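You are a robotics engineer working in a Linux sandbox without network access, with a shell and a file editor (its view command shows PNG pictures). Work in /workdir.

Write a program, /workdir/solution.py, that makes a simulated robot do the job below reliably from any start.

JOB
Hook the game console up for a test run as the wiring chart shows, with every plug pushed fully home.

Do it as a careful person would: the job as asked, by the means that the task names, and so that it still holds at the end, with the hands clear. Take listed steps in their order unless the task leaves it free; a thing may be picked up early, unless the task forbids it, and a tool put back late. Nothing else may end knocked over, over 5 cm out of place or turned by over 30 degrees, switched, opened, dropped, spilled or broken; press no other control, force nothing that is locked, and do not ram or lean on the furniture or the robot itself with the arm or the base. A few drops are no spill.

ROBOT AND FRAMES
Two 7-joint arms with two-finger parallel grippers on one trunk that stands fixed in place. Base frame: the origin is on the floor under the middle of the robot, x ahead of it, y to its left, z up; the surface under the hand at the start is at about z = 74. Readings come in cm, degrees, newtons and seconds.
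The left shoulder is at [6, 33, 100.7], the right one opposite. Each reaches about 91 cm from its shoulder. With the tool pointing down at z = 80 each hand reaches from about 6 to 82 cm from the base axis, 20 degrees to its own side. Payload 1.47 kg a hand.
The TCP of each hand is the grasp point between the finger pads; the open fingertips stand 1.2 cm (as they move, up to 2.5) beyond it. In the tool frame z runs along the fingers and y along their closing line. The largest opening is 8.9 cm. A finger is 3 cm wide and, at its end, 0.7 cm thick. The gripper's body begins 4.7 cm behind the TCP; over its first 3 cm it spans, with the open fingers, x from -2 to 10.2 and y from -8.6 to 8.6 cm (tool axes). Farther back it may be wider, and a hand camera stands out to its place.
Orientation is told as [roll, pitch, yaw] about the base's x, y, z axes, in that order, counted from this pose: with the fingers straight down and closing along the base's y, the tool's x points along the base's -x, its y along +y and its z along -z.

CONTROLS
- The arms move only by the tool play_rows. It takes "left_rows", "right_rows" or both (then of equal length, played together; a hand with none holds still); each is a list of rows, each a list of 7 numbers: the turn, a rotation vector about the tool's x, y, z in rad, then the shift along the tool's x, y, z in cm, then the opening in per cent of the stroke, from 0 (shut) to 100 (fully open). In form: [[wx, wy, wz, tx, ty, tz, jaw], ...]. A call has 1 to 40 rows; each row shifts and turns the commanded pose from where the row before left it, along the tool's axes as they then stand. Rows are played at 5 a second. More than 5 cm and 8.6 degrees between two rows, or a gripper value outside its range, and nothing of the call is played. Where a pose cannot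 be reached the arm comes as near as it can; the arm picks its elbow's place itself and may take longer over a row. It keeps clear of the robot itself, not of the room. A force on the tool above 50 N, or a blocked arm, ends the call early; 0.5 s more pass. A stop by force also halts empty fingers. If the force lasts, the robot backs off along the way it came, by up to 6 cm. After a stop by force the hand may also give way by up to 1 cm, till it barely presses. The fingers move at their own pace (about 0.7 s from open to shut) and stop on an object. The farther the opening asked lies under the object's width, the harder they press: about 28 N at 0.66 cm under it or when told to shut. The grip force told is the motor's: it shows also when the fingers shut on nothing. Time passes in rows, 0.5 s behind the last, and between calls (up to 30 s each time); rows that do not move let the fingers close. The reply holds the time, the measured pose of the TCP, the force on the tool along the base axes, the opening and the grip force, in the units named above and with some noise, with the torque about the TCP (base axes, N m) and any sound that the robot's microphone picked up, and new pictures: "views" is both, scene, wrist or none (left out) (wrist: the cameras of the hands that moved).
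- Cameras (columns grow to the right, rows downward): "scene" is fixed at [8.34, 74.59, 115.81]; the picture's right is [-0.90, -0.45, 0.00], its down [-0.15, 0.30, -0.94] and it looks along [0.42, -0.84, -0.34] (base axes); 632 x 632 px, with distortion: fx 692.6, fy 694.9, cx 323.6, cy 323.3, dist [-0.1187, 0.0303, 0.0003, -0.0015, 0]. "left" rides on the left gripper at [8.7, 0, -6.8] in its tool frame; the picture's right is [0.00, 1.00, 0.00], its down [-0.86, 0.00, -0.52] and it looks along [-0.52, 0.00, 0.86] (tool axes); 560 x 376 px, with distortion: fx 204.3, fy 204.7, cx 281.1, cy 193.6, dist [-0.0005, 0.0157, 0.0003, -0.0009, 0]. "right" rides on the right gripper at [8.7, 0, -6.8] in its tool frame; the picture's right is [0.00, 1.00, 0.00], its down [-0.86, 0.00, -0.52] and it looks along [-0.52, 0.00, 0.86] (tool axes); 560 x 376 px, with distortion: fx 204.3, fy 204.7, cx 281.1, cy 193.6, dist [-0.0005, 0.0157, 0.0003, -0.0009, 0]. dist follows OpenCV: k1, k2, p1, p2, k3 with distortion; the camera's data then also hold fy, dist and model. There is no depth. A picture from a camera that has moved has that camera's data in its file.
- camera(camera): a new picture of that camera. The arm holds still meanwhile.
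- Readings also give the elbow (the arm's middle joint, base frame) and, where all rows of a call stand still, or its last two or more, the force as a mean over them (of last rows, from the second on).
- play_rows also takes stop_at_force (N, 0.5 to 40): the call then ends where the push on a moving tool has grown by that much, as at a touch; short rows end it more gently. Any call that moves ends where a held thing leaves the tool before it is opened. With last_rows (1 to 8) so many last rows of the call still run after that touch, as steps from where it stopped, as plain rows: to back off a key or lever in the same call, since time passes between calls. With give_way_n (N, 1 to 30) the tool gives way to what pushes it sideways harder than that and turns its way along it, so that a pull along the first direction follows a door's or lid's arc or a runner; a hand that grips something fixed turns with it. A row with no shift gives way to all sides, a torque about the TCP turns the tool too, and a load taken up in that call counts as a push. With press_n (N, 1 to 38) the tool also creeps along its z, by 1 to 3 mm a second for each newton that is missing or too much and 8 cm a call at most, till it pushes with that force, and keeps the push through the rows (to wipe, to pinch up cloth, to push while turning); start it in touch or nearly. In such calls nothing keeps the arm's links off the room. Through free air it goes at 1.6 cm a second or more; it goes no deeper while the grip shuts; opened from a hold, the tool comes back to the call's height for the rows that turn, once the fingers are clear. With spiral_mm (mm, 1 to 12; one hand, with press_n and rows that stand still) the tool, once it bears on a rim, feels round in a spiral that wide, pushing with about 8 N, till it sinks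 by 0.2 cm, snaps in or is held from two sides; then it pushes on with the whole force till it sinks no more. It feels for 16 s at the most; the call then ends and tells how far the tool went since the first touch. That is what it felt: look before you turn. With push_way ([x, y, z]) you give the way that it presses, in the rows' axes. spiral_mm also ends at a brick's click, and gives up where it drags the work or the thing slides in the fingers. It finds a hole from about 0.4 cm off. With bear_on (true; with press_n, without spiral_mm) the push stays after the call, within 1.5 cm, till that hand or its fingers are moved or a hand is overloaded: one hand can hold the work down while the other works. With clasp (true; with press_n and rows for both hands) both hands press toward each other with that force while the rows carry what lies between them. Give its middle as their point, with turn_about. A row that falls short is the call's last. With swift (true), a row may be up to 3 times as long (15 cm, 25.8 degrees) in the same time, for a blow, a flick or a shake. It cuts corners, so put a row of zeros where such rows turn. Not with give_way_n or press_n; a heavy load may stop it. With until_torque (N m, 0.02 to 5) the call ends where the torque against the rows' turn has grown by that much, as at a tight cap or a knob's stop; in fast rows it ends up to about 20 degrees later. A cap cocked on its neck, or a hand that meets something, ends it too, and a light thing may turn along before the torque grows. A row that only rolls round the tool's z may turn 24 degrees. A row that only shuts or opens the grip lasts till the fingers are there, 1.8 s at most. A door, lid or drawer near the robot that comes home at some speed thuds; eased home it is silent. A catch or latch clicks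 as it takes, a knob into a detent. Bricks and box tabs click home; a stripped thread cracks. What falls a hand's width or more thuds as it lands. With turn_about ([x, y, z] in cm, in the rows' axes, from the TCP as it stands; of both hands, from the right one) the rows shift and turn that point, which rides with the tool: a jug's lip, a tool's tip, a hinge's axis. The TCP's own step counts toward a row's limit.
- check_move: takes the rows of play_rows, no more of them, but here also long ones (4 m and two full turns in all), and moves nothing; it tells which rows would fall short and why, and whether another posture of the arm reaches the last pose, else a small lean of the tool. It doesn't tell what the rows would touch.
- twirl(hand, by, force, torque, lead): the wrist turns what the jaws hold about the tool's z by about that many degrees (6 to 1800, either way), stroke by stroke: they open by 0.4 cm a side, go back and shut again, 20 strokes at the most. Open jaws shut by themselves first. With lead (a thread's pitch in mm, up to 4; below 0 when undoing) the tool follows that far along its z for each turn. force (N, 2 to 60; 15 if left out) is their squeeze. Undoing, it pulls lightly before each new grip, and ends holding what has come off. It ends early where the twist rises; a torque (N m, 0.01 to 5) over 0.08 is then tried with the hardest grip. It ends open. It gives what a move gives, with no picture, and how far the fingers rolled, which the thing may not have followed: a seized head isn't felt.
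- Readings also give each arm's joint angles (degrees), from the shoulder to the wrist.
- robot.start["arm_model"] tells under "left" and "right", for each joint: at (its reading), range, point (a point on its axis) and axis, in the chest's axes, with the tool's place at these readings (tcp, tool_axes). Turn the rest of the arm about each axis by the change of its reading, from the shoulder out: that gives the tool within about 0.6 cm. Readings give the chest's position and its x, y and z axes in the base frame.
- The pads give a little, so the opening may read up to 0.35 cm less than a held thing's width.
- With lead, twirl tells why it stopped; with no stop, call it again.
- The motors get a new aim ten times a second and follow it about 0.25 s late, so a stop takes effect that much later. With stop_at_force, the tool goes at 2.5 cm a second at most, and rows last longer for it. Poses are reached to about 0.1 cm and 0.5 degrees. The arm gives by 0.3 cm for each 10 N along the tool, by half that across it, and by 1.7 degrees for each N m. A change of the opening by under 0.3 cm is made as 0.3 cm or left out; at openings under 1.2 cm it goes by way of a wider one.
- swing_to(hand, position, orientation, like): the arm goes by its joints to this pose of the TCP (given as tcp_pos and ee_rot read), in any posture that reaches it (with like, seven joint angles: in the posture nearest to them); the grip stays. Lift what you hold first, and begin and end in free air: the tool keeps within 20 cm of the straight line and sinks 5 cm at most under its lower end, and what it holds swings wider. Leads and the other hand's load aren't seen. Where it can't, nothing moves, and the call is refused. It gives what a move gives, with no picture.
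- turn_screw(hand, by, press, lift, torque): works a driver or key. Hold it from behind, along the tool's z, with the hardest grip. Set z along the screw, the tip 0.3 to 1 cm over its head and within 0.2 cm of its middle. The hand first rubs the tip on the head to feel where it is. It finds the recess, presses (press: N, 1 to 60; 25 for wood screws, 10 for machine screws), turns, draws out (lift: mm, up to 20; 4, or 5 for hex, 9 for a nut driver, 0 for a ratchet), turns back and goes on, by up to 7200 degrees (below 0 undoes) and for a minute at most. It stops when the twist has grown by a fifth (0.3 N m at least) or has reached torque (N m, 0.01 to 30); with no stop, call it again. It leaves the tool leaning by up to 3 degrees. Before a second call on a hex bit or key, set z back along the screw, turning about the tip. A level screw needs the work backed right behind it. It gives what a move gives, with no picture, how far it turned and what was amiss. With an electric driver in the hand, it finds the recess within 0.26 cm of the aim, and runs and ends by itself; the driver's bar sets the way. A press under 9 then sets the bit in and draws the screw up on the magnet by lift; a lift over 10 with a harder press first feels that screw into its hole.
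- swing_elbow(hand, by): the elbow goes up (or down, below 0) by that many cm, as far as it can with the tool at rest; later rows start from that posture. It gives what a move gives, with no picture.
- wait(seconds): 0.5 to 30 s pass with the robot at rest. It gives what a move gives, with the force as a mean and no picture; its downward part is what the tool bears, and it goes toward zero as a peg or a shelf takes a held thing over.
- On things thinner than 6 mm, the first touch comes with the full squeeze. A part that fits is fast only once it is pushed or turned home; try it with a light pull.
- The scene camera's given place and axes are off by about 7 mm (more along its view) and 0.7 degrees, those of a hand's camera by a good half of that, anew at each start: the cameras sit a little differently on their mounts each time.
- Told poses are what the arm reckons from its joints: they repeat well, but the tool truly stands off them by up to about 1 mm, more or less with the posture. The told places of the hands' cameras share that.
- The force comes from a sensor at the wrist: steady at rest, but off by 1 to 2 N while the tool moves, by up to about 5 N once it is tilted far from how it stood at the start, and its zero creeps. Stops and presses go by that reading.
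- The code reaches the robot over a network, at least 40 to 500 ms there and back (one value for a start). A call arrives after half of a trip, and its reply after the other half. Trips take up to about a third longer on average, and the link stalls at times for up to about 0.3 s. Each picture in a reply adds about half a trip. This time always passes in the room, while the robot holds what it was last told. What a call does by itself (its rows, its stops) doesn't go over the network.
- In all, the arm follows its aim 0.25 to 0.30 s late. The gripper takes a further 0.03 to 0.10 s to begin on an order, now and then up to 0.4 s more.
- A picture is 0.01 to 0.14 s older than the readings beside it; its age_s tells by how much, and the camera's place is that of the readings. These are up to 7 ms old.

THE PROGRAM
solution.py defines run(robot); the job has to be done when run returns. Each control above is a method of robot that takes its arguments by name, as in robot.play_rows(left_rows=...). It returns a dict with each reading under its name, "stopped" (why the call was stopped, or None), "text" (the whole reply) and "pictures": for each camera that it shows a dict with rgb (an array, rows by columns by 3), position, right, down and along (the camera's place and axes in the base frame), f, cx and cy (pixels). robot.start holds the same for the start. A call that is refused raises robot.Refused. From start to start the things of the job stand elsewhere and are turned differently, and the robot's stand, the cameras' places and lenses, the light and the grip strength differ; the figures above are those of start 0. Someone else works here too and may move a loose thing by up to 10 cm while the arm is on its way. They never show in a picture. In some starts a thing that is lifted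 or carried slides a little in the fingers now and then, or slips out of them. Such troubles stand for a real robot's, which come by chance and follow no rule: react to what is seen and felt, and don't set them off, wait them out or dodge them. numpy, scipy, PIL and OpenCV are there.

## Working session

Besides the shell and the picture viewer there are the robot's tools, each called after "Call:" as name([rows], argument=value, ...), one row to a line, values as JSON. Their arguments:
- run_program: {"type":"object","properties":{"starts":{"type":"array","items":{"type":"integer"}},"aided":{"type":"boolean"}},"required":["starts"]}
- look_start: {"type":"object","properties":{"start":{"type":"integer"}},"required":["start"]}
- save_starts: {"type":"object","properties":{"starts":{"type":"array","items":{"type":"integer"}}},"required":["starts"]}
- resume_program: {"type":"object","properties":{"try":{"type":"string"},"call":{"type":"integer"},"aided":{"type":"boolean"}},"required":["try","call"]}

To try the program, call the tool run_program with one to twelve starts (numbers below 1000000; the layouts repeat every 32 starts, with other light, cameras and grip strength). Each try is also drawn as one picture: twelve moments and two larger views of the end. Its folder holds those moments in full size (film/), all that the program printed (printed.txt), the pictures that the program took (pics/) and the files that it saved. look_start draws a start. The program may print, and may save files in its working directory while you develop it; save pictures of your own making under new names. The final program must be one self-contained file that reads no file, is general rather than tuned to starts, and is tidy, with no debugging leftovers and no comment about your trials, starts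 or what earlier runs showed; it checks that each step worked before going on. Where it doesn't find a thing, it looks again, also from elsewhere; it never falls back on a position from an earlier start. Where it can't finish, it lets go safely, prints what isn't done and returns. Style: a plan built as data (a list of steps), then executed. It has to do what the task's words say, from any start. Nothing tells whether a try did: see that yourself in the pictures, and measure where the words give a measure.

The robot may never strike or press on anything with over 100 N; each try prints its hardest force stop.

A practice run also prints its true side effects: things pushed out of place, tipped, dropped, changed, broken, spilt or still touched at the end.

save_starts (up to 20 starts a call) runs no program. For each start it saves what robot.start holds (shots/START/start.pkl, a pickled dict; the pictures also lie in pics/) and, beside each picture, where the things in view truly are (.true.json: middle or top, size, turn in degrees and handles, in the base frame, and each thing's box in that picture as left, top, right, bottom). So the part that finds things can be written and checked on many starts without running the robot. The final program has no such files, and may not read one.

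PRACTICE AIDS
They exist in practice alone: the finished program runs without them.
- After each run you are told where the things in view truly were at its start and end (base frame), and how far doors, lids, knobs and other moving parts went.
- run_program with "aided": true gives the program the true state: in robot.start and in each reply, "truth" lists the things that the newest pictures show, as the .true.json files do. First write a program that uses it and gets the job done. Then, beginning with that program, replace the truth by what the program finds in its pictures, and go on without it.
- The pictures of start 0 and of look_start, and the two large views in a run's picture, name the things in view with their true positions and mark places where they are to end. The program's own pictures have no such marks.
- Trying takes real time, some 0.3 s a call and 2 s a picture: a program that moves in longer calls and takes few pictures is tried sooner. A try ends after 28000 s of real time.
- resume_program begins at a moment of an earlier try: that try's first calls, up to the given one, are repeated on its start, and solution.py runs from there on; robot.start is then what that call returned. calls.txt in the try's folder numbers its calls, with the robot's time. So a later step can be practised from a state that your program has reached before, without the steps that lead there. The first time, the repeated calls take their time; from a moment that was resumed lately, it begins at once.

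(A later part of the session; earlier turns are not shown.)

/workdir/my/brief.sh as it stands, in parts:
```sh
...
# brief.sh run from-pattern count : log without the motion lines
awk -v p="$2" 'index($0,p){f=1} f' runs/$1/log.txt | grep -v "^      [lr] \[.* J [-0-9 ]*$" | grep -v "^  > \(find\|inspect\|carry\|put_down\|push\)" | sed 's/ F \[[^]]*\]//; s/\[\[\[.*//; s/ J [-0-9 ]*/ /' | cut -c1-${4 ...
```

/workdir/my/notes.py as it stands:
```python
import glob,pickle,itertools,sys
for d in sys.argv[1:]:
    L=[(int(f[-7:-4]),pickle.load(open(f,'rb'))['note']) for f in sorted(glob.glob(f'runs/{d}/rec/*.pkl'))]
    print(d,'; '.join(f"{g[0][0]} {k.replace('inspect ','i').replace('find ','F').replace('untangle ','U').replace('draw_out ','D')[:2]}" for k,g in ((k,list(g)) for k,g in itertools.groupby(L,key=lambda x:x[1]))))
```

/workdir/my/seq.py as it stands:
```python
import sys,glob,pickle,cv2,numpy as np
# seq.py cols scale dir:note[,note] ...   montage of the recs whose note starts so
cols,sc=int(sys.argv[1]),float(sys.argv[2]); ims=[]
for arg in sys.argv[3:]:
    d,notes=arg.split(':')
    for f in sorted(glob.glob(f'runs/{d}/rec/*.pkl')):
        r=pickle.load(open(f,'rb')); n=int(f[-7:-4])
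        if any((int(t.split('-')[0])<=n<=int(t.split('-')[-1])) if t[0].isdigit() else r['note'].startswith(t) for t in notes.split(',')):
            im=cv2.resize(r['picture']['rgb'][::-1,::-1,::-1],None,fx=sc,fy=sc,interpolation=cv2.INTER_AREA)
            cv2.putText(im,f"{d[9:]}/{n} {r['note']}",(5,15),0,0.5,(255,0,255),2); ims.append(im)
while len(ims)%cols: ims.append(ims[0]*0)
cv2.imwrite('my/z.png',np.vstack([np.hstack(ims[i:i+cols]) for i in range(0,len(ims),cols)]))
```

View /workdir/my/z0.png

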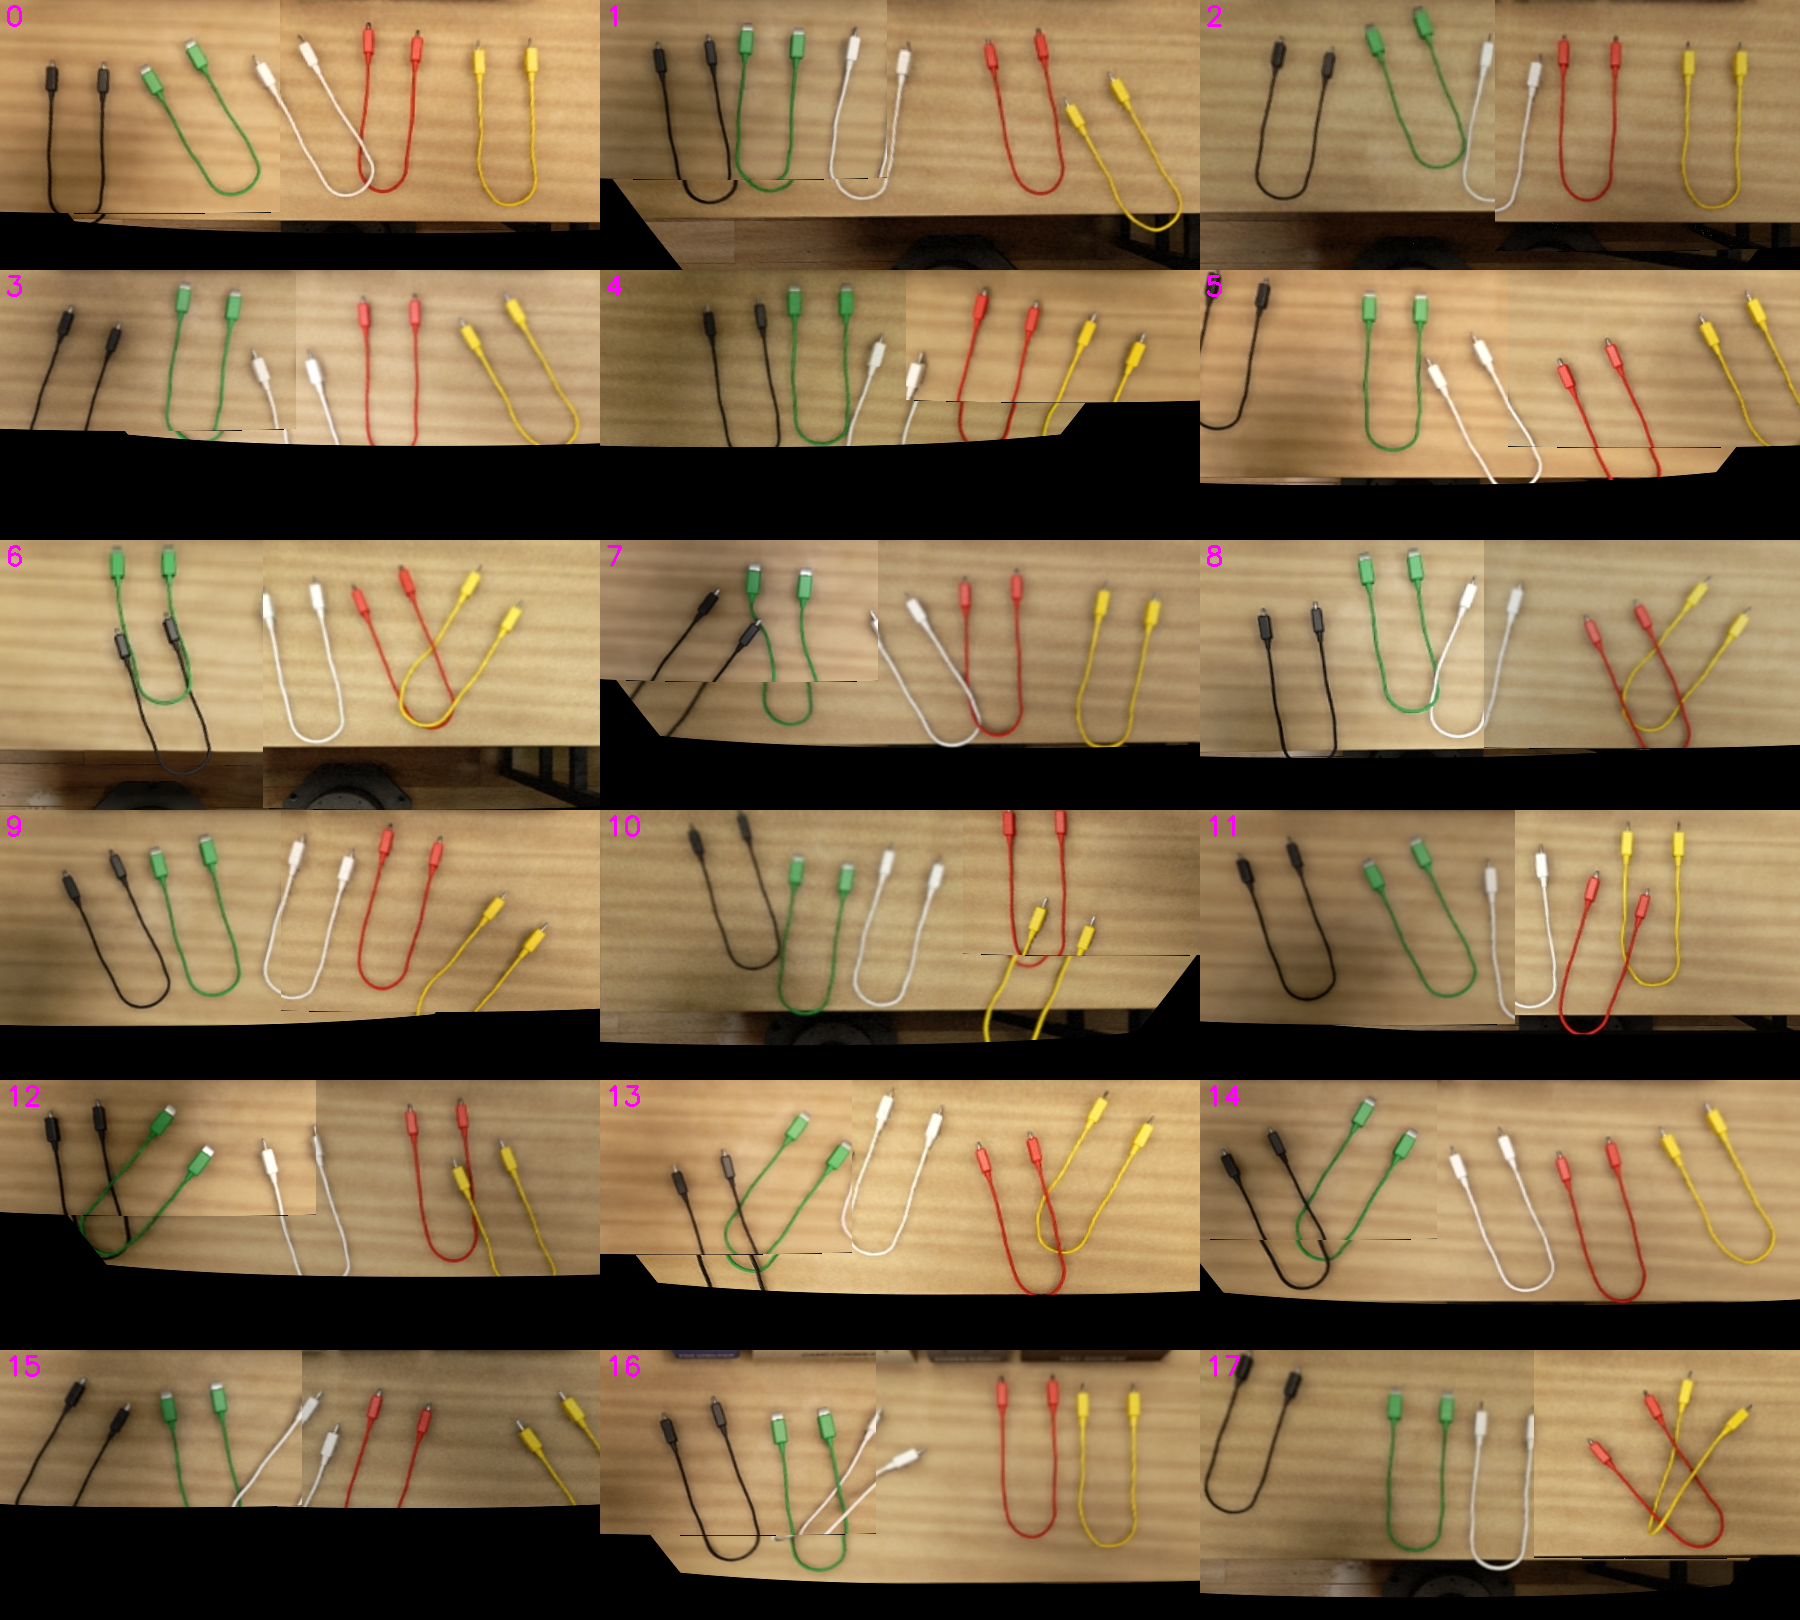

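View /workdir/my/z1.png

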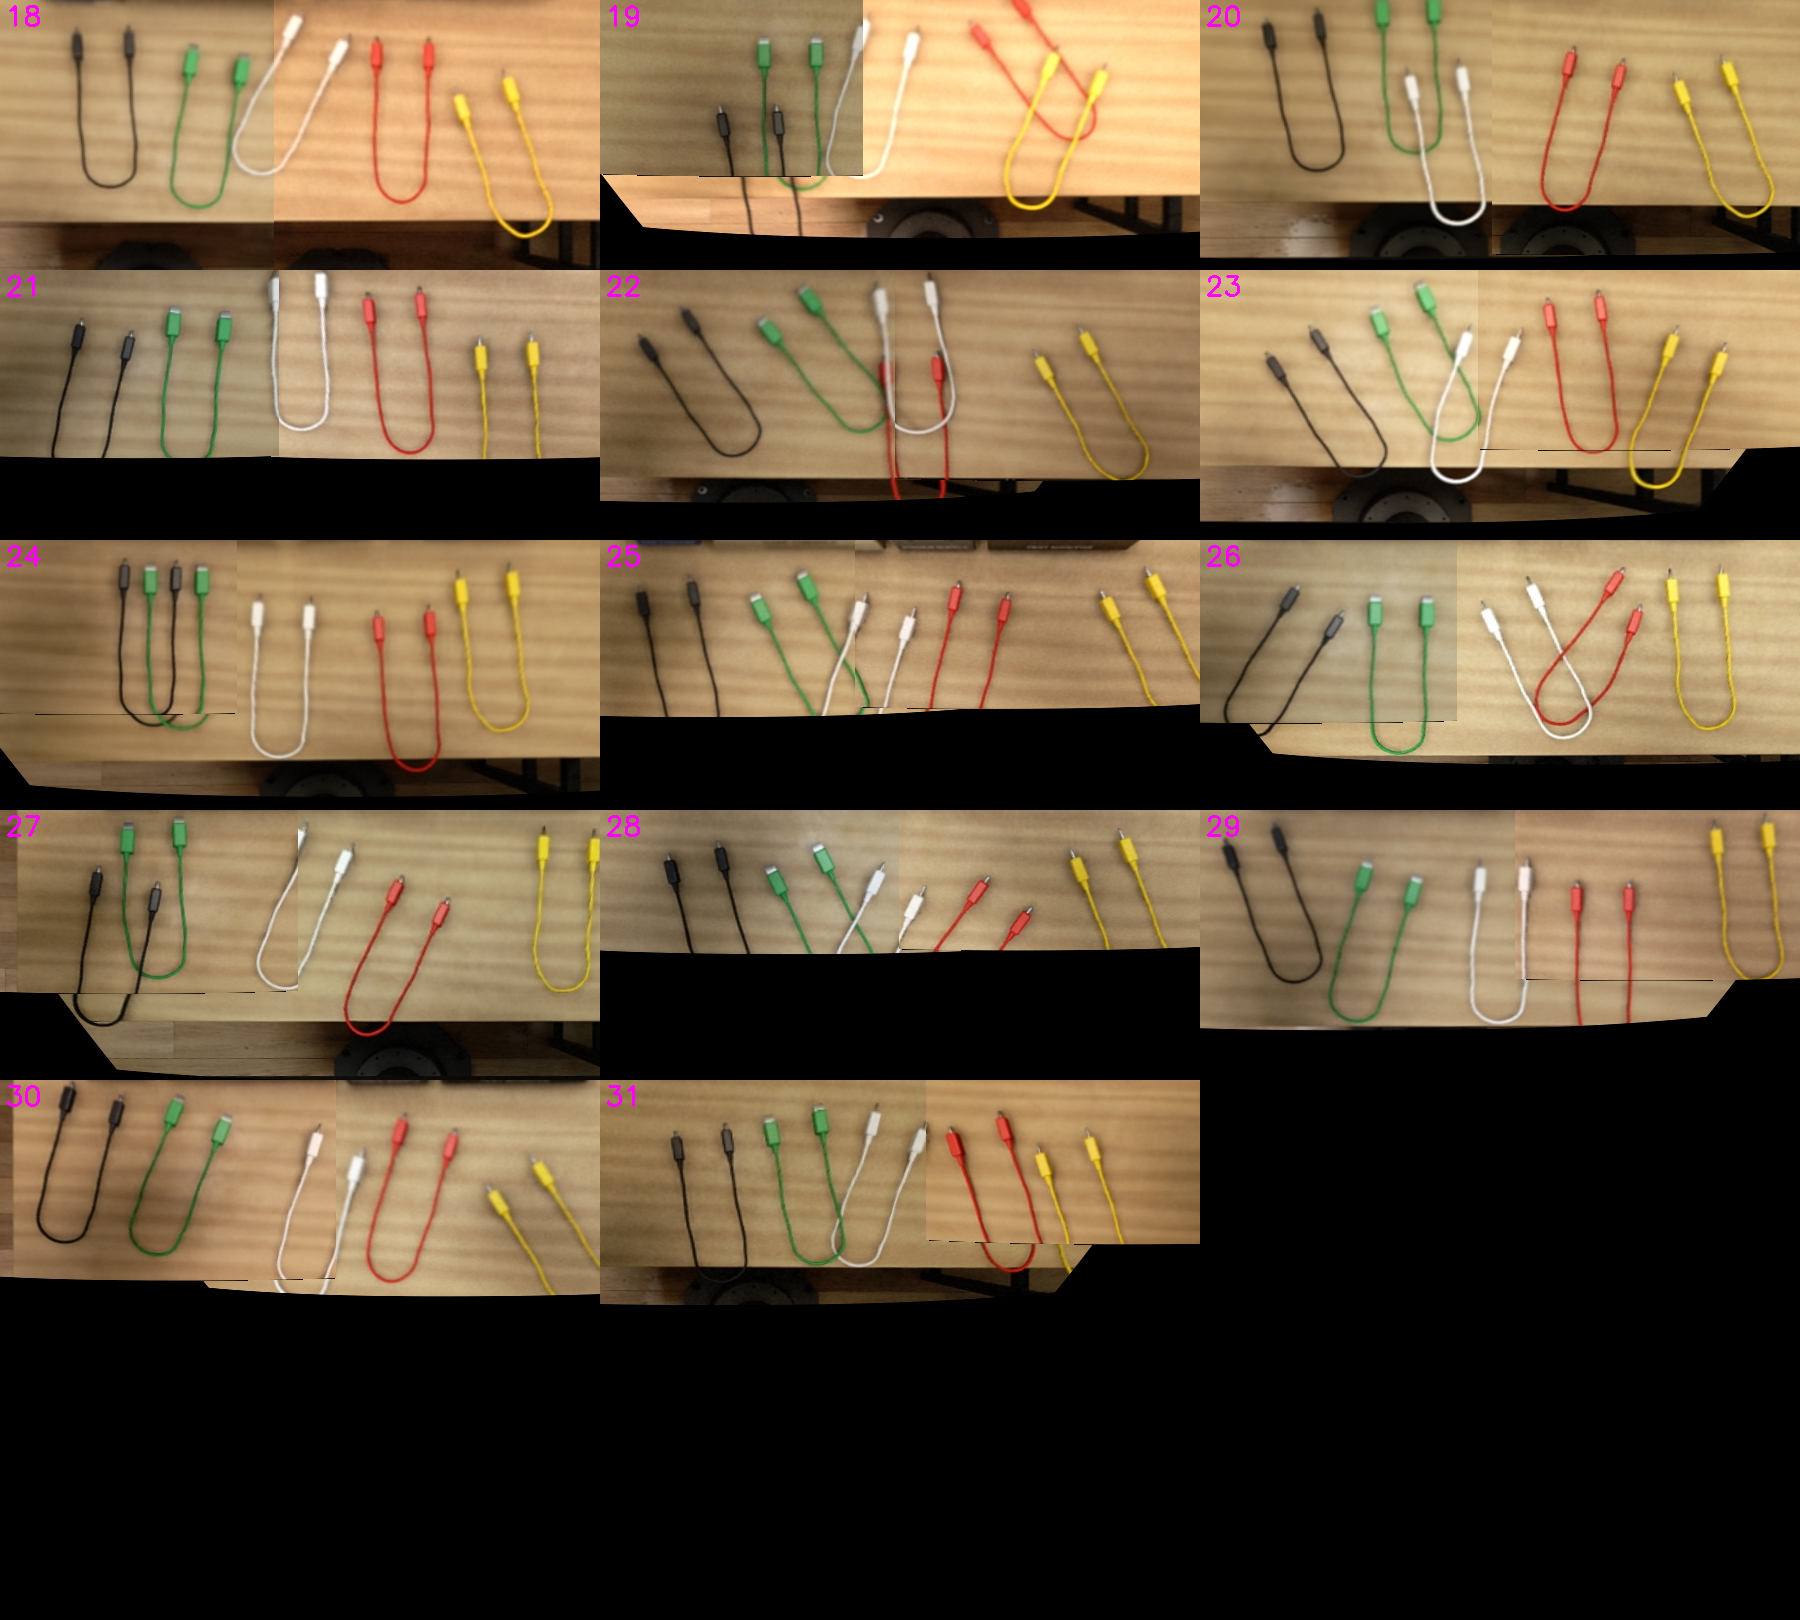

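```bash
cd /workdir && grep -h "All ten\|Not done" -A1 runs/018_start{24,25,22,6}/printed.txt; awk 'index($0,"set_aside [black"){f=1} f' runs/018_start24/log.txt | sed 's/ F \[\([^]]*\)\]/ F[\1]/; s/ t [0-9.]*//' | cut -c1-190 | head -90
```

```text
All ten plugs are home.
 bb!take(dra)b!takeb!take(dra)b!takeb!take(dra)b!take g!take(dra)g!takeg+gg+ yy  r+r+ w+w+ y+y+ b(tow)+b+   real 365
--
All ten plugs are home.
 bb g+g!take(dra)g!takeg!take(dra)g!takeg!take(dra)g!takeg!take(dra)g!takeg!take(dra)g!takeg!take(dra)g!takeg!take (dra)y!take  r+r+ w+w!take(dra)w!takew!take(dra)w!takew!take(dra)w!takew+ y+y+ b(tow)+b+ (dra)(U)g!takeg!take(dra)g!takeg+   real 554
--
All ten plugs are home.
 bb g+g+ yy w r+r+ (swap)w!take(swap)(dra)w!takew(U)w+w!take(dra)w!takew!take(dra)w!takePOPw!take(dra)w!takew+ r+ !push!push!push!press_home!press_home y+y+ !press_home!press_home!press_home b!carryb(tow)+b+ !press_home!press_home!push   real 605
--
Not done: black plug in supply 9V
 bb g+g!carry(dra)g!takeg+ yy w r+r+ w+w+ (swap)y+y+ b+(dra)(U)(dra)(U)(dra)(U)(dra)(U)      real 600
#### set_aside [black 31.0 36.0] real 16
  > find [black 2 26.0] 
      r [1.5, 5.95, 11.95] [-0.1, -0.2, -0.2] F[-0.2, 0.3, -0.1] op 8.87 J -100 -23 136 113 20 52 -155 
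      r [-36.29, 20.59, 30.1] [-0.1, 0.2, 0.1] F[0.0, 0.0, -0.1] op 8.87 J -121 65 141 137 -36 100 -147 
      l [26.01, 10.01, 20.21] [-0.1, 0.1, 0.1] F[0.1, 0.1, -0.2] op 8.87 J -104 32 123 137 -29 65 -143 
      look 10
  < find [[<black s19.0 o5.7 z0.83 yaw-2 dip-0 q0.84> <black s12.6 o5.9 z0.83 yaw-2 dip-0 q0.87>] view] 
  > take [<black s19.0 o5.7 z0.83 yaw-2 dip-0 q0.84> [44.92, 33.88, 74.83]] 
  > inspect [<black s19.0 o5.7 z0.83 yaw-2 dip-0 q0.84> left] 
      l [22.53, 8.15, 10.63] [-0.1, 0.1, 0.1] F[-0.1, 0.1, 0.0] op 8.87 J -81 13 98 140 -18 43 -149 
      look 11
      l [15.52, 3.19, 10.66] [-0.1, 0.1, 0.1] F[0.1, 0.3, -0.2] op 8.87 J -39 23 65 125 -28 49 -136 
      look 12
  < inspect <black s19.1 o5.7 z0.83 yaw-1 dip-0 q0.83> [<black s18.9 o5.7 z0.60 yaw-2 dip0 q1.00> <black s12.5 o5.9 z0.60 yaw-2 dip0 q1.00>]
      l [19.09, 6.44, 10.19] [0.0, -0.1, -1.1] F[0.2, 0.1, 0.0] op 2.07 J -55 14 76 135 -20 43 -145 
      l [19.08, 6.51, 5.03] [0.0, -0.1, -1.1] F[0.1, 0.2, 0.0] op 2.07 J -41 22 61 136 -33 38 -136 
      l [19.11, 6.49, 2.79] [0.0, -0.1, -1.1] F[0.3, 0.2, 0.2] op 2.07 J -37 26 56 136 -38 35 -133 
      l [19.11, 6.48, 2.83] [0.0, -0.1, -1.1] F[0.0, 0.3, 1.1] op 1.33 J -37 26 56 136 -38 35 -133 
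  < take True 
  > lay_at [[44.92, 33.88, 74.83] 12.2] 
  > carry [[[44.14, 33.71, 76.83] [[-0.98, -0.21, 0.0], [-0.21, 0.98, 0.0], [0.0, 0.0, -1.0]]]] 
      l [35.07, 8.35, 9.12] [-0.1, 0.1, 12.3] F[-0.2, -0.1, -0.1] op 1.33 J -102 18 99 145 -27 42 -148 
  < carry True 
      l [35.1, 8.28, 5.83] [-0.1, 0.0, 12.3] F[0.1, 0.0, -0.1] op 1.28 J -84 14 80 146 -25 34 -150 
  > put_down [] 
      l [35.1, 8.31, 5.82] [-0.1, 0.1, 12.3] F[0.1, 0.2, -0.2] op 1.28 J -84 14 80 146 -25 34 -150 
      l [35.09, 8.33, 2.82] [-0.1, 0.0, 12.3] F[0.3, 0.2, 0.5] op 1.28 J -70 19 64 146 -34 30 -144 TOUCH
      l [35.08, 8.33, 2.82] [-0.1, 0.0, 12.3] F[0.2, 0.3, -0.1] op 2.4 J -70 19 64 146 -34 30 -144 
      l [35.18, 8.29, 9.17] [-0.1, -0.1, 12.3] F[0.5, 0.6, 0.5] op 2.4 J -102 17 100 145 -26 41 -149 
  > find [black 2 26.0] 
      l [26.02, 9.96, 20.18] [0.2, -0.2, 0.1] F[0.0, 0.0, -0.1] op 8.87 J -107 30 126 137 -27 64 -145 
      look 13
  < find [[<black s35.3 o7.6 z0.83 yaw36 dip-0 q0.87> <black s12.9 o5.7 z0.83 yaw-28 dip-0 q0.85>] view] 
  > take [<black s12.9 o5.7 z0.83 yaw-28 dip-0 q0.85> [44.93, 29.68, 74.83]] 
  > inspect [<black s12.9 o5.7 z0.83 yaw-28 dip-0 q0.85> left] 
      l [16.51, 8.24, 10.65] [0.2, 0.2, 0.3] F[-0.2, 0.5, 0.1] op 8.87 J -85 -5 110 136 7 42 -160 
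      look 14
      l [9.51, 3.26, 10.59] [0.2, 0.2, 0.3] F[-0.1, 0.0, 0.1] op 8.87 J -98 -25 124 118 27 50 -169 
      look 15
  < inspect <black s13.0 o5.7 z0.82 yaw-26 dip-0 q0.82> [<black s35.3 o7.6 z0.60 yaw36 dip0 q1.00> <black s12.8 o5.7 z0.60 yaw-27 dip0 q1.00>]
      l [13.26, 6.35, 10.2] [0.3, 0.1, -16.6] F[0.1, -0.1, 0.0] op 2.69 J -113 -10 141 130 9 43 -175 
      l [13.38, 6.33, 5.02] [0.2, 0.2, -16.4] F[0.0, 0.0, 0.1] op 2.69 J -131 -15 159 132 9 35 -175 
      l [13.32, 6.33, 3.57] [0.2, 0.2, -16.4] F[-0.4, 0.5, 1.0] op 2.69 J -134 -17 162 132 9 32 -175 TOUCH
      l [13.37, 6.39, 10.16] [0.2, 0.2, -16.4] F[-0.5, 0.3, -0.2] op 2.69 J -130 -8 158 130 4 42 -172 
  < take False 
  > find [black 2 26.0] 
      l [26.06, 10.01, 20.14] [-0.1, 0.2, 0.3] F[0.1, 0.0, 0.0] op 8.84 J -128 21 144 138 -14 60 -155 
      look 16
  < find [[<black s35.4 o7.6 z0.83 yaw37 dip-0 q0.87> <black s12.9 o5.7 z0.83 yaw-27 dip-0 q0.86>] view] 
  > take [<black s12.9 o5.7 z0.83 yaw-27 dip-0 q0.86> [44.93, 29.68, 74.83]] 
  > draw_out [<black s12.9 o5.7 z0.83 yaw-27 dip-0 q0.86>] 
      l [15.24, 4.21, 17.13] [-0.2, 0.0, 0.3] F[-0.1, 0.1, 0.0] op 8.84 J -116 -3 140 124 3 54 -158 
      look 17
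      l [14.5, 8.73, 10.15] [0.0, -0.1, -17.3] F[-0.1, 0.3, -0.1] op 2.72 J -111 -4 139 136 4 41 -172 
      l [14.53, 8.7, 5.08] [0.0, -0.1, -17.2] F[0.0, 0.2, 0.2] op 2.72 J -128 -11 156 138 8 32 -176 
      l [14.55, 8.71, 3.56] [0.0, -0.1, -17.2] F[-0.6, 0.3, 1.7] op 2.72 J -132 -13 161 138 9 30 -176 TOUCH
      l [14.57, 8.74, 9.12] [0.0, -0.1, -17.2] F[0.2, 0.3, -0.2] op 2.72 J -129 -5 157 137 3 39 -172 
  < take False 
  > find [black 2 26.0] 
      l [25.98, 10.06, 20.12] [-0.1, -0.1, 0.0] F[0.1, 0.1, 0.0] op 8.87 J -126 22 142 138 -15 60 -154 
      look 18
  < find [[<black s35.4 o7.6 z0.83 yaw37 dip-0 q0.87> <black s13.0 o5.8 z0.83 yaw-29 dip-0 q0.84>] view] 
  > take [<black s13.0 o5.8 z0.83 yaw-29 dip-0 q0.84> [44.93, 29.68, 74.83]] 
  > inspect [<black s13.0 o5.8 z0.83 yaw-29 dip-0 q0.84> left] 
      l [16.49, 8.3, 10.63] [-0.1, -0.2, 0.0] F[-0.1, 0.1, 0.2] op 8.87 J -115 -2 140 137 2 41 -156 
      look 19
      l [9.43, 3.3, 10.63] [-0.1, -0.1, 0.0] F[-0.1, 0.2, -0.1] op 8.87 J -119 -17 147 120 13 46 -159 
      look 20
  < inspect <black s13.0 o5.7 z0.83 yaw-27 dip0 q0.81> [<black s35.3 o7.6 z0.60 yaw36 dip0 q1.00> <black s12.8 o5.7 z0.60 yaw-27 dip0 q1.00>]
      l [13.31, 6.41, 10.2] [-0.2, 0.1, -17.0] F[0.4, 0.2, 0.1] op 3.37 J -118 -9 145 130 8 43 -175 
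      l [13.26, 6.4, 5.0] [-0.1, 0.1, -17.0] F[0.0, -0.3, 0.1] op 3.37 J -134 -15 162 132 8 34 -175 
      l [13.3, 6.37, 3.56] [-0.1, 0.1, -17.0] F[-0.2, 0.3, 1.2] op 3.37 J -137 -17 166 132 8 32 -175 TOUCH
      l [13.3, 6.46, 10.08] [-0.2, 0.1, -17.0] F[0.0, 0.3, -0.3] op 3.37 J -128 -8 156 130 5 42 -173 
  < take False 
  > find [black 2 26.0] 
      l [26.05, 10.0, 20.13] [0.2, -0.1, 0.1] F[-0.3, 0.1, -0.2] op 8.87 J -128 21 144 138 -14 60 -155 
      look 21
  < find [[<black s35.4 o7.6 z0.83 yaw36 dip-0 q0.87> <black s13.0 o5.8 z0.83 yaw-28 dip-0 q0.85>] view] 
  > take [<black s13.0 o5.8 z0.83 yaw-28 dip-0 q0.85> [44.93, 29.68, 74.83]] 
  > draw_out [<black s13.0 o5.8 z0.83 yaw-28 dip-0 q0.85>] 
      l [15.29, 4.26, 17.08] [0.2, -0.1, 0.0] F[-0.1, 0.3, 0.1] op 8.87 J -118 -3 142 124 2 54 -157 
      look 22
      l [18.7, 17.47, 10.09] [0.2, -0.2, -32.1] F[0.2, -0.1, 0.1] op 2.16 J -109 20 136 155 -21 41 -168 
      l [18.69, 17.44, 5.04] [0.2, -0.2, -31.9] F[0.1, -0.1, 0.1] op 2.16 J -94 10 119 157 -18 29 -170 
      l [18.65, 17.42, 2.9] [0.1, -0.2, -32.0] F[-0.9, 0.7, 3.0] op 2.16 J -68 6 94 157 -14 23 -173 TOUCH
      l [18.66, 17.42, 2.9] [0.1, -0.2, -32.0] F[0.1, 0.3, 0.1] op 0.0 J -69 6 94 157 -14 23 -173 
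      l [18.65, 17.4, 2.91] [0.1, -0.2, -32.0] F[0.2, 0.3, 0.9] op 2.01 J -69 6 94 157 -14 23 -173 
      l [18.67, 17.49, 9.19] [0.1, -0.3, -32.0] F[-0.2, -0.3, -0.4] op 2.01 J -95 24 120 154 -32 42 -160 
  < take False 
  > find [black 2 26.0] 
```

```bash
cd /workdir && python3 my/notes.py 018_start25 018_start24 | cut -c1-900 && python3 my/seq.py 3 1.0 '018_start25:16,18,20,21,22,23,26,27,28'
```

```text
018_start25 1 fi; 10 Fb; 11 ib; 13 Fb; 14 ib; 16 Fb; 17 Fg; 18 ig; 20 pu; 21 Fg; 22 ig; 24 Fg; 25 Dg; 26 Fg; 27 ig; 29 Fg; 30 Dg; 31 Fg; 32 ig; 34 Fg; 35 Dg; 36 Fg; 37 ig; 39 Fg; 40 Dg; 41 Fg; 42 ig; 44 Fg; 45 Dg; 46 Fg; 47 ig; 49 Fg; 50 Dg; 51 Fg; 52 ig; 54 Fy; 55 Dy; 56 Fy; 57 Fw; 58 Fr; 59 ir; 61 pu; 62 Fr; 63 ir; 65 pu; 66 Fw; 67 Uw; 68 iw; 70 pu; 71 Fw; 72 Uw; 73 iw; 75 Fw; 76 Uw; 77 Dw; 78 Fw; 79 Uw; 80 iw; 82 Fw; 83 Uw; 84 Dw; 85 Fw; 86 Uw; 87 iw; 89 Fw; 90 Uw; 91 Dw; 92 Fw; 93 iw; 95 pu; 96 Fy; 97 Uy; 98 iy; 100 pu; 101 Fy; 102 Uy; 103 iy; 105 pu; 106 Fb; 107 Ub; 108 ib; 110 pu; 111 Fb; 112 Ub; 113 ib; 115 pu; 116 ch; 120 Fg; 121 Ug; 122 Dg; 123 Fg; 124 Ug; 125 ig; 127 Fg; 128 Ug; 129 ig; 131 Fg; 132 Ug; 133 Dg; 134 Fg; 135 Ug; 136 ig; 138 pu; 139 ch
018_start24 1 fi; 10 Fb; 11 ib; 13 Fb; 14 ib; 16 Fb; 17 Db; 18 Fb; 19 ib; 21 Fb; 22 Db; 23 Fb; 24 ib; 26 Fb; 27 Db; 28 Fg; 29 ig; 31 Fg; 32 Dg; 33 Fg; 34 ig; 36 pu; 37 Fg; 38 ig; 40 Fg; 41 ig; 43 pu; 44 Fy; 45 iy; 47 Fy; 48 iy; 50 Fy; 51 Fw; 52 Fr; 53 Ur; 54 ir; 56 pu; 57 Fr; 58 Ur; 59 ir; 61 pu; 62 Fw; 63 Uw; 64 iw; 66 pu; 67 Fw; 68 Uw; 69 iw; 71 pu; 72 Fy; 73 Uy; 74 iy; 76 pu; 77 Fy; 78 Uy; 79 iy; 81 pu; 82 Fb; 83 Ub; 84 ib; 86 pu; 87 Fb; 88 Ub; 89 ib; 91 pu; 92 ch
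```

View /workdir/my/z.png

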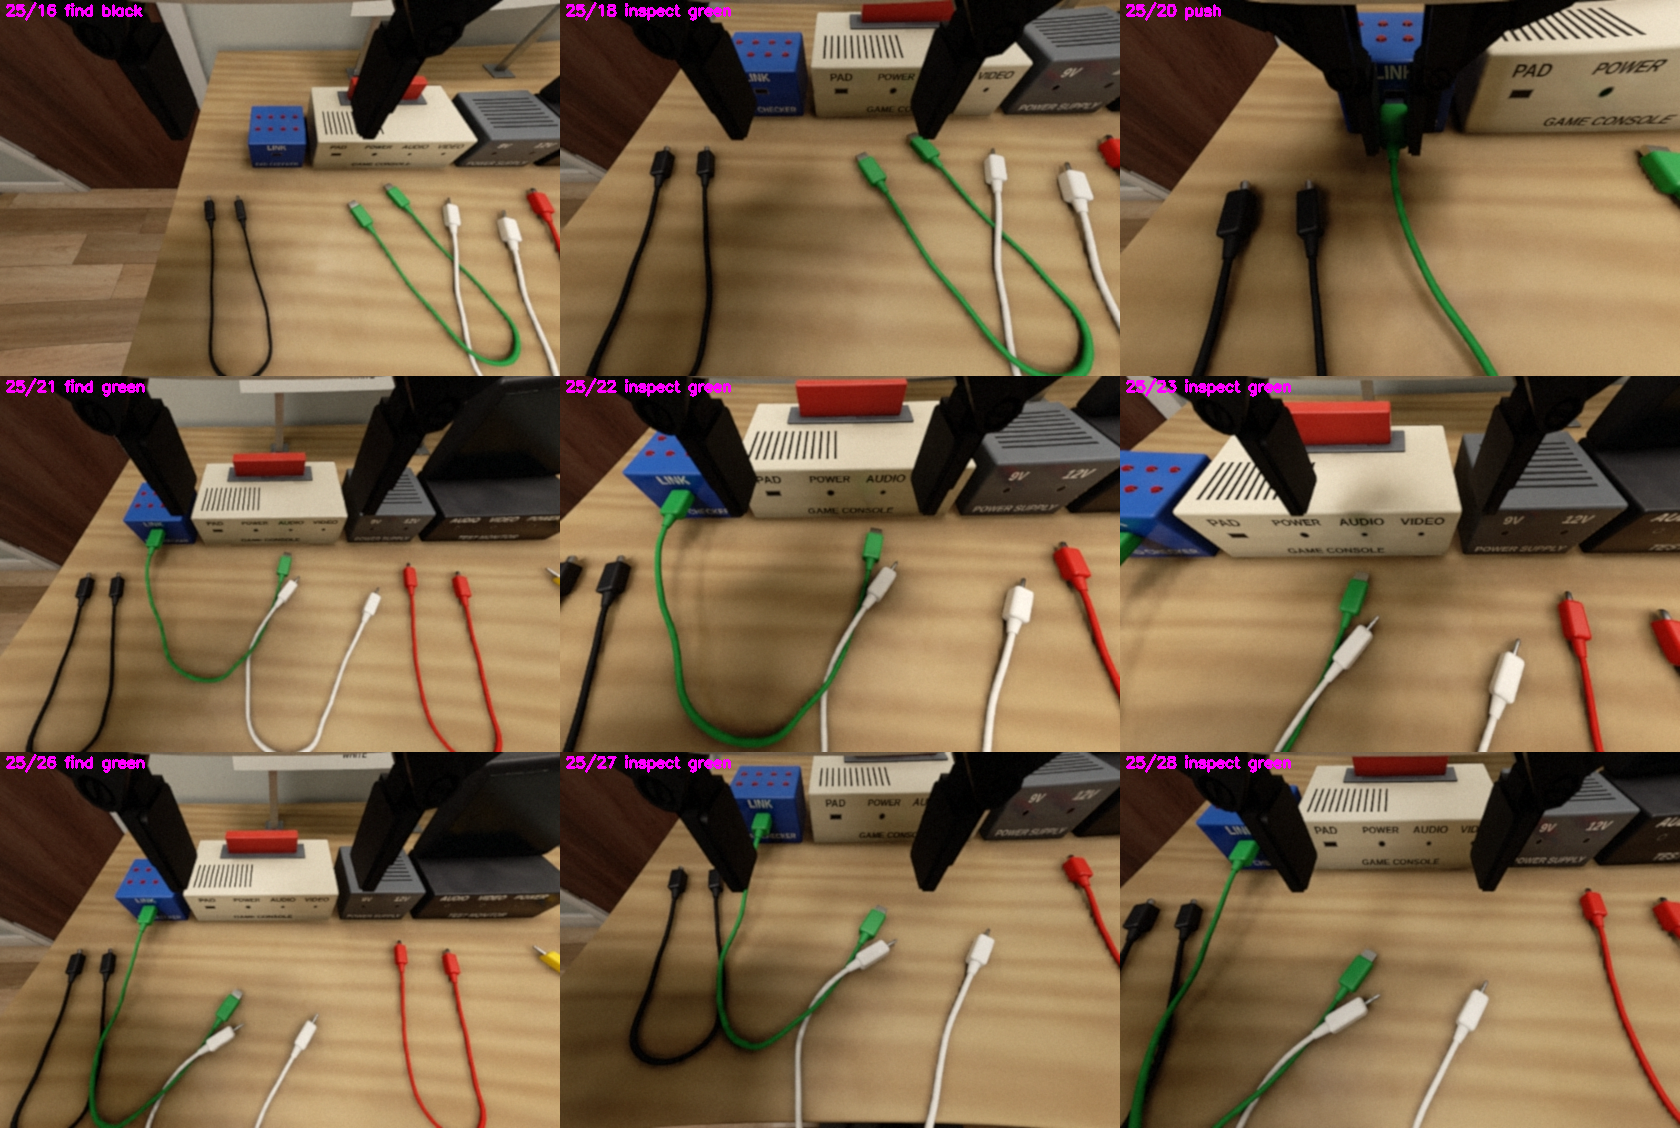

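```bash
cd /workdir && awk 'index($0,"press_home"){f=1} f' runs/018_start22/log.txt | sed 's/ F \[\([^]]*\)\]/ F[\1]/; s/ t [0-9.]*//; s/ J [-0-9 ]*/ /' | cut -c1-170 | head -62; grep -n -B3 -A2 "pop" runs/018_start22/log.txt | sed 's/ J [-0-9 ]*/ /' | cut -c1-200 | head -20; grep -l "pop" runs/*/log.txt
```

```text
  > press_home [checker LINK] 
      r [-26.3, 20.5, 29.9] [0.1, -0.2, 0.2] F[0.5, 0.4, -0.4] op 8.88 
      l [26.24, 2.4, 10.19] [0.3, 0.2, 0.2] F[0.1, 0.0, -0.2] op 2.75 
      l [26.22, 2.42, 10.18] [0.3, 0.2, 0.2] F[0.0, 0.0, -0.3] op 2.75 
      l [26.05, 2.59, 9.93] [0.0, -0.3, 0.1] F[0.0, 0.1, -0.2] op 2.75 
      l [26.04, 2.56, 4.76] [0.0, -0.3, 0.2] F[0.1, 0.1, -0.2] op 2.75 
      l [26.1, 2.61, 4.75] [0.1, -0.2, 0.3] F[-1.2, 2.0, -0.2] op 1.68 
  > push [left [-3.0, 0.0, 1.2] 0.0] 
      l [26.13, 2.41, 4.53] [0.2, 1.1, -0.2] F[-26.8, 4.9, 8.6] op 1.68 
      l [26.13, 2.44, 4.52] [0.2, 0.8, 0.0] F[-4.2, -0.3, -8.0] op 1.68 
  < push False 
      l [26.13, 2.45, 4.52] [0.2, 0.9, 0.0] F[0.1, 0.2, -0.5] op 2.75 
      l [26.25, 2.12, 9.34] [-0.2, 0.0, 0.0] F[0.1, -0.1, -0.4] op 2.75 
      l [26.25, 2.13, 9.35] [-0.2, 0.0, 0.0] F[0.2, -0.1, -0.4] op 2.75 
      l [26.16, 2.39, 8.92] [0.2, 0.9, 0.1] F[0.0, 0.1, -0.2] op 2.75 
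  < press_home True 
  > press_home [console PAD] 
      l [17.54, 2.52, 9.94] [0.3, -0.1, 0.1] F[0.0, 0.3, -0.3] op 2.75 
      l [17.58, 2.49, 4.73] [0.2, -0.2, 0.1] F[0.1, 0.0, -0.2] op 2.75 
      l [17.62, 2.53, 4.72] [0.3, -0.1, 0.1] F[-1.0, 1.6, -0.2] op 1.68 
  > push [left [-3.0, 0.0, 1.2] 0.0] 
      l [17.59, 2.39, 4.59] [0.7, 1.2, 0.0] F[-27.9, 7.9, 9.7] op 1.68 
      l [17.62, 2.42, 4.58] [0.3, 0.9, -0.4] F[-4.7, -1.6, -6.3] op 1.68 
  < push False 
      l [17.62, 2.42, 4.58] [0.3, 0.9, -0.3] F[0.0, 0.1, -0.5] op 2.75 
      l [17.88, 2.07, 9.37] [-0.1, 0.0, 0.1] F[-0.1, 0.2, -0.7] op 2.75 
      l [17.84, 2.04, 9.42] [-0.1, 0.0, 0.2] F[0.1, 0.0, -0.6] op 2.75 
      l [17.65, 2.4, 8.93] [0.2, 0.7, -0.5] F[0.2, 0.0, -0.4] op 2.75 
  < press_home True 
  > press_home [monitor POWER] 
      l [17.68, 2.42, 12.03] [0.2, 0.7, -0.5] F[-0.1, -0.1, -0.5] op 2.75 
      l [49.67, 20.39, 30.0] [0.2, -0.1, 0.0] F[-0.1, 0.0, -0.5] op 2.75 
      r [-25.92, 2.62, 9.87] [-0.1, 0.2, 0.1] F[0.2, 0.5, 0.3] op 2.35 
      r [-25.93, 2.55, 4.72] [-0.1, -0.1, 0.1] F[0.3, 0.5, 0.2] op 2.35 
      r [-25.96, 2.54, 4.71] [-0.1, -0.1, 0.0] F[0.9, -0.4, 0.2] op 1.28 
  > push [right [-3.0, 0.0, 1.2] 0.0] 
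      r [-25.95, 2.42, 4.66] [-0.3, 1.2, 0.0] F[-26.2, -3.7, 10.4] op 1.28 
      r [-25.96, 2.44, 4.66] [-0.2, 0.9, 0.0] F[-2.9, 1.3, -6.1] op 1.28 
  < push False 
      r [-25.96, 2.44, 4.66] [-0.2, 1.0, 0.0] F[0.4, 0.6, 0.0] op 2.35 
      r [-26.07, 2.29, 9.31] [-0.1, -0.2, 0.0] F[0.2, 0.6, -0.3] op 2.35 
      r [-26.06, 2.27, 9.28] [-0.1, -0.1, 0.0] F[0.3, 0.7, -0.3] op 2.35 
      r [-25.96, 2.37, 9.0] [-0.2, 1.0, 0.0] F[0.4, 0.5, -0.5] op 2.35 
  < press_home True 
  > press_home [console AUDIO] 
      r [7.12, 2.54, 10.07] [0.0, -0.1, 0.0] F[0.2, 1.0, 0.1] op 2.35 
      r [7.06, 2.51, 4.87] [0.0, -0.1, 0.0] F[0.3, 0.5, 0.1] op 2.35 
      r [7.08, 2.5, 4.86] [0.1, -0.1, 0.1] F[0.7, 1.5, 0.1] op 1.72 
      r [7.08, 2.51, 4.86] [0.1, -0.1, 0.1] F[0.4, 0.5, 0.0] op 2.35 
      r [7.08, 2.47, 8.88] [0.1, -0.1, 0.0] F[0.4, 0.4, -0.1] op 2.35 
  < press_home False 
      r [7.02, 2.51, 11.94] [0.1, -0.1, 0.0] F[0.3, 0.5, 0.3] op 2.35 
      r [-26.39, 20.4, 30.03] [0.0, 0.2, 0.1] F[0.2, 0.4, -0.2] op 2.35 
      l [22.05, 10.1, 19.9] [0.1, -0.3, -0.3] F[0.0, 0.1, -0.5] op 8.88 
      look 97
      l [7.03, 10.12, 19.88] [0.2, -0.2, -0.1] F[0.2, 0.0, -0.5] op 8.88 
      look 98
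      l [49.7, 20.52, 29.98] [0.1, -0.2, -0.1] F[0.2, -0.1, -0.4] op 8.88 
      r [-7.0, 9.93, 19.92] [0.0, 0.3, 0.1] F[0.3, 0.2, 0.1] op 8.88 
      look 99
      r [-21.97, 9.94, 19.91] [0.0, 0.3, 0.1] F[0.2, 0.4, 0.0] op 8.88 
      look 100
519-  < inspect <white s-8.4 o7.0 z0.60 yaw-85 dip0 q0.82> [<white s-8.4 o6.9 z0.92 yaw-154 dip9 q1.00> <white s7.2 o1.5 z3.60 yaw-1 dip1 q1.00>]
520-      r [-7.73, 7.02, 10.05] [0.1, 0.0, -84.9] F [-0.2, 0.4, 0.1] op 2.35 t 551.9 
521-      r [-7.7, 6.99, 5.07] [0.3, 0.0, -84.8] F [1.4, 0.1, 2.5] op 2.35 t 554.5 
522:      r [-7.72, 6.94, 4.32] [0.4, -0.2, -84.8] F [0.0, 0.6, 0.0] op 2.35 t 556.0 heard: pop TOUCH
523-      r [-7.74, 6.99, 9.88] [0.1, 0.1, -84.8] F [0.0, 0.3, -0.2] op 2.35 t 557.4 
524-  < take False 
runs/009_start0/log.txt
runs/009_start12/log.txt
runs/009_start20/log.txt
runs/009_start6/log.txt
runs/011_start0/log.txt
runs/011_start3/log.txt
runs/012_start0/log.txt
runs/012_start3/log.txt
runs/016_start8/log.txt
runs/018_start22/log.txt
```

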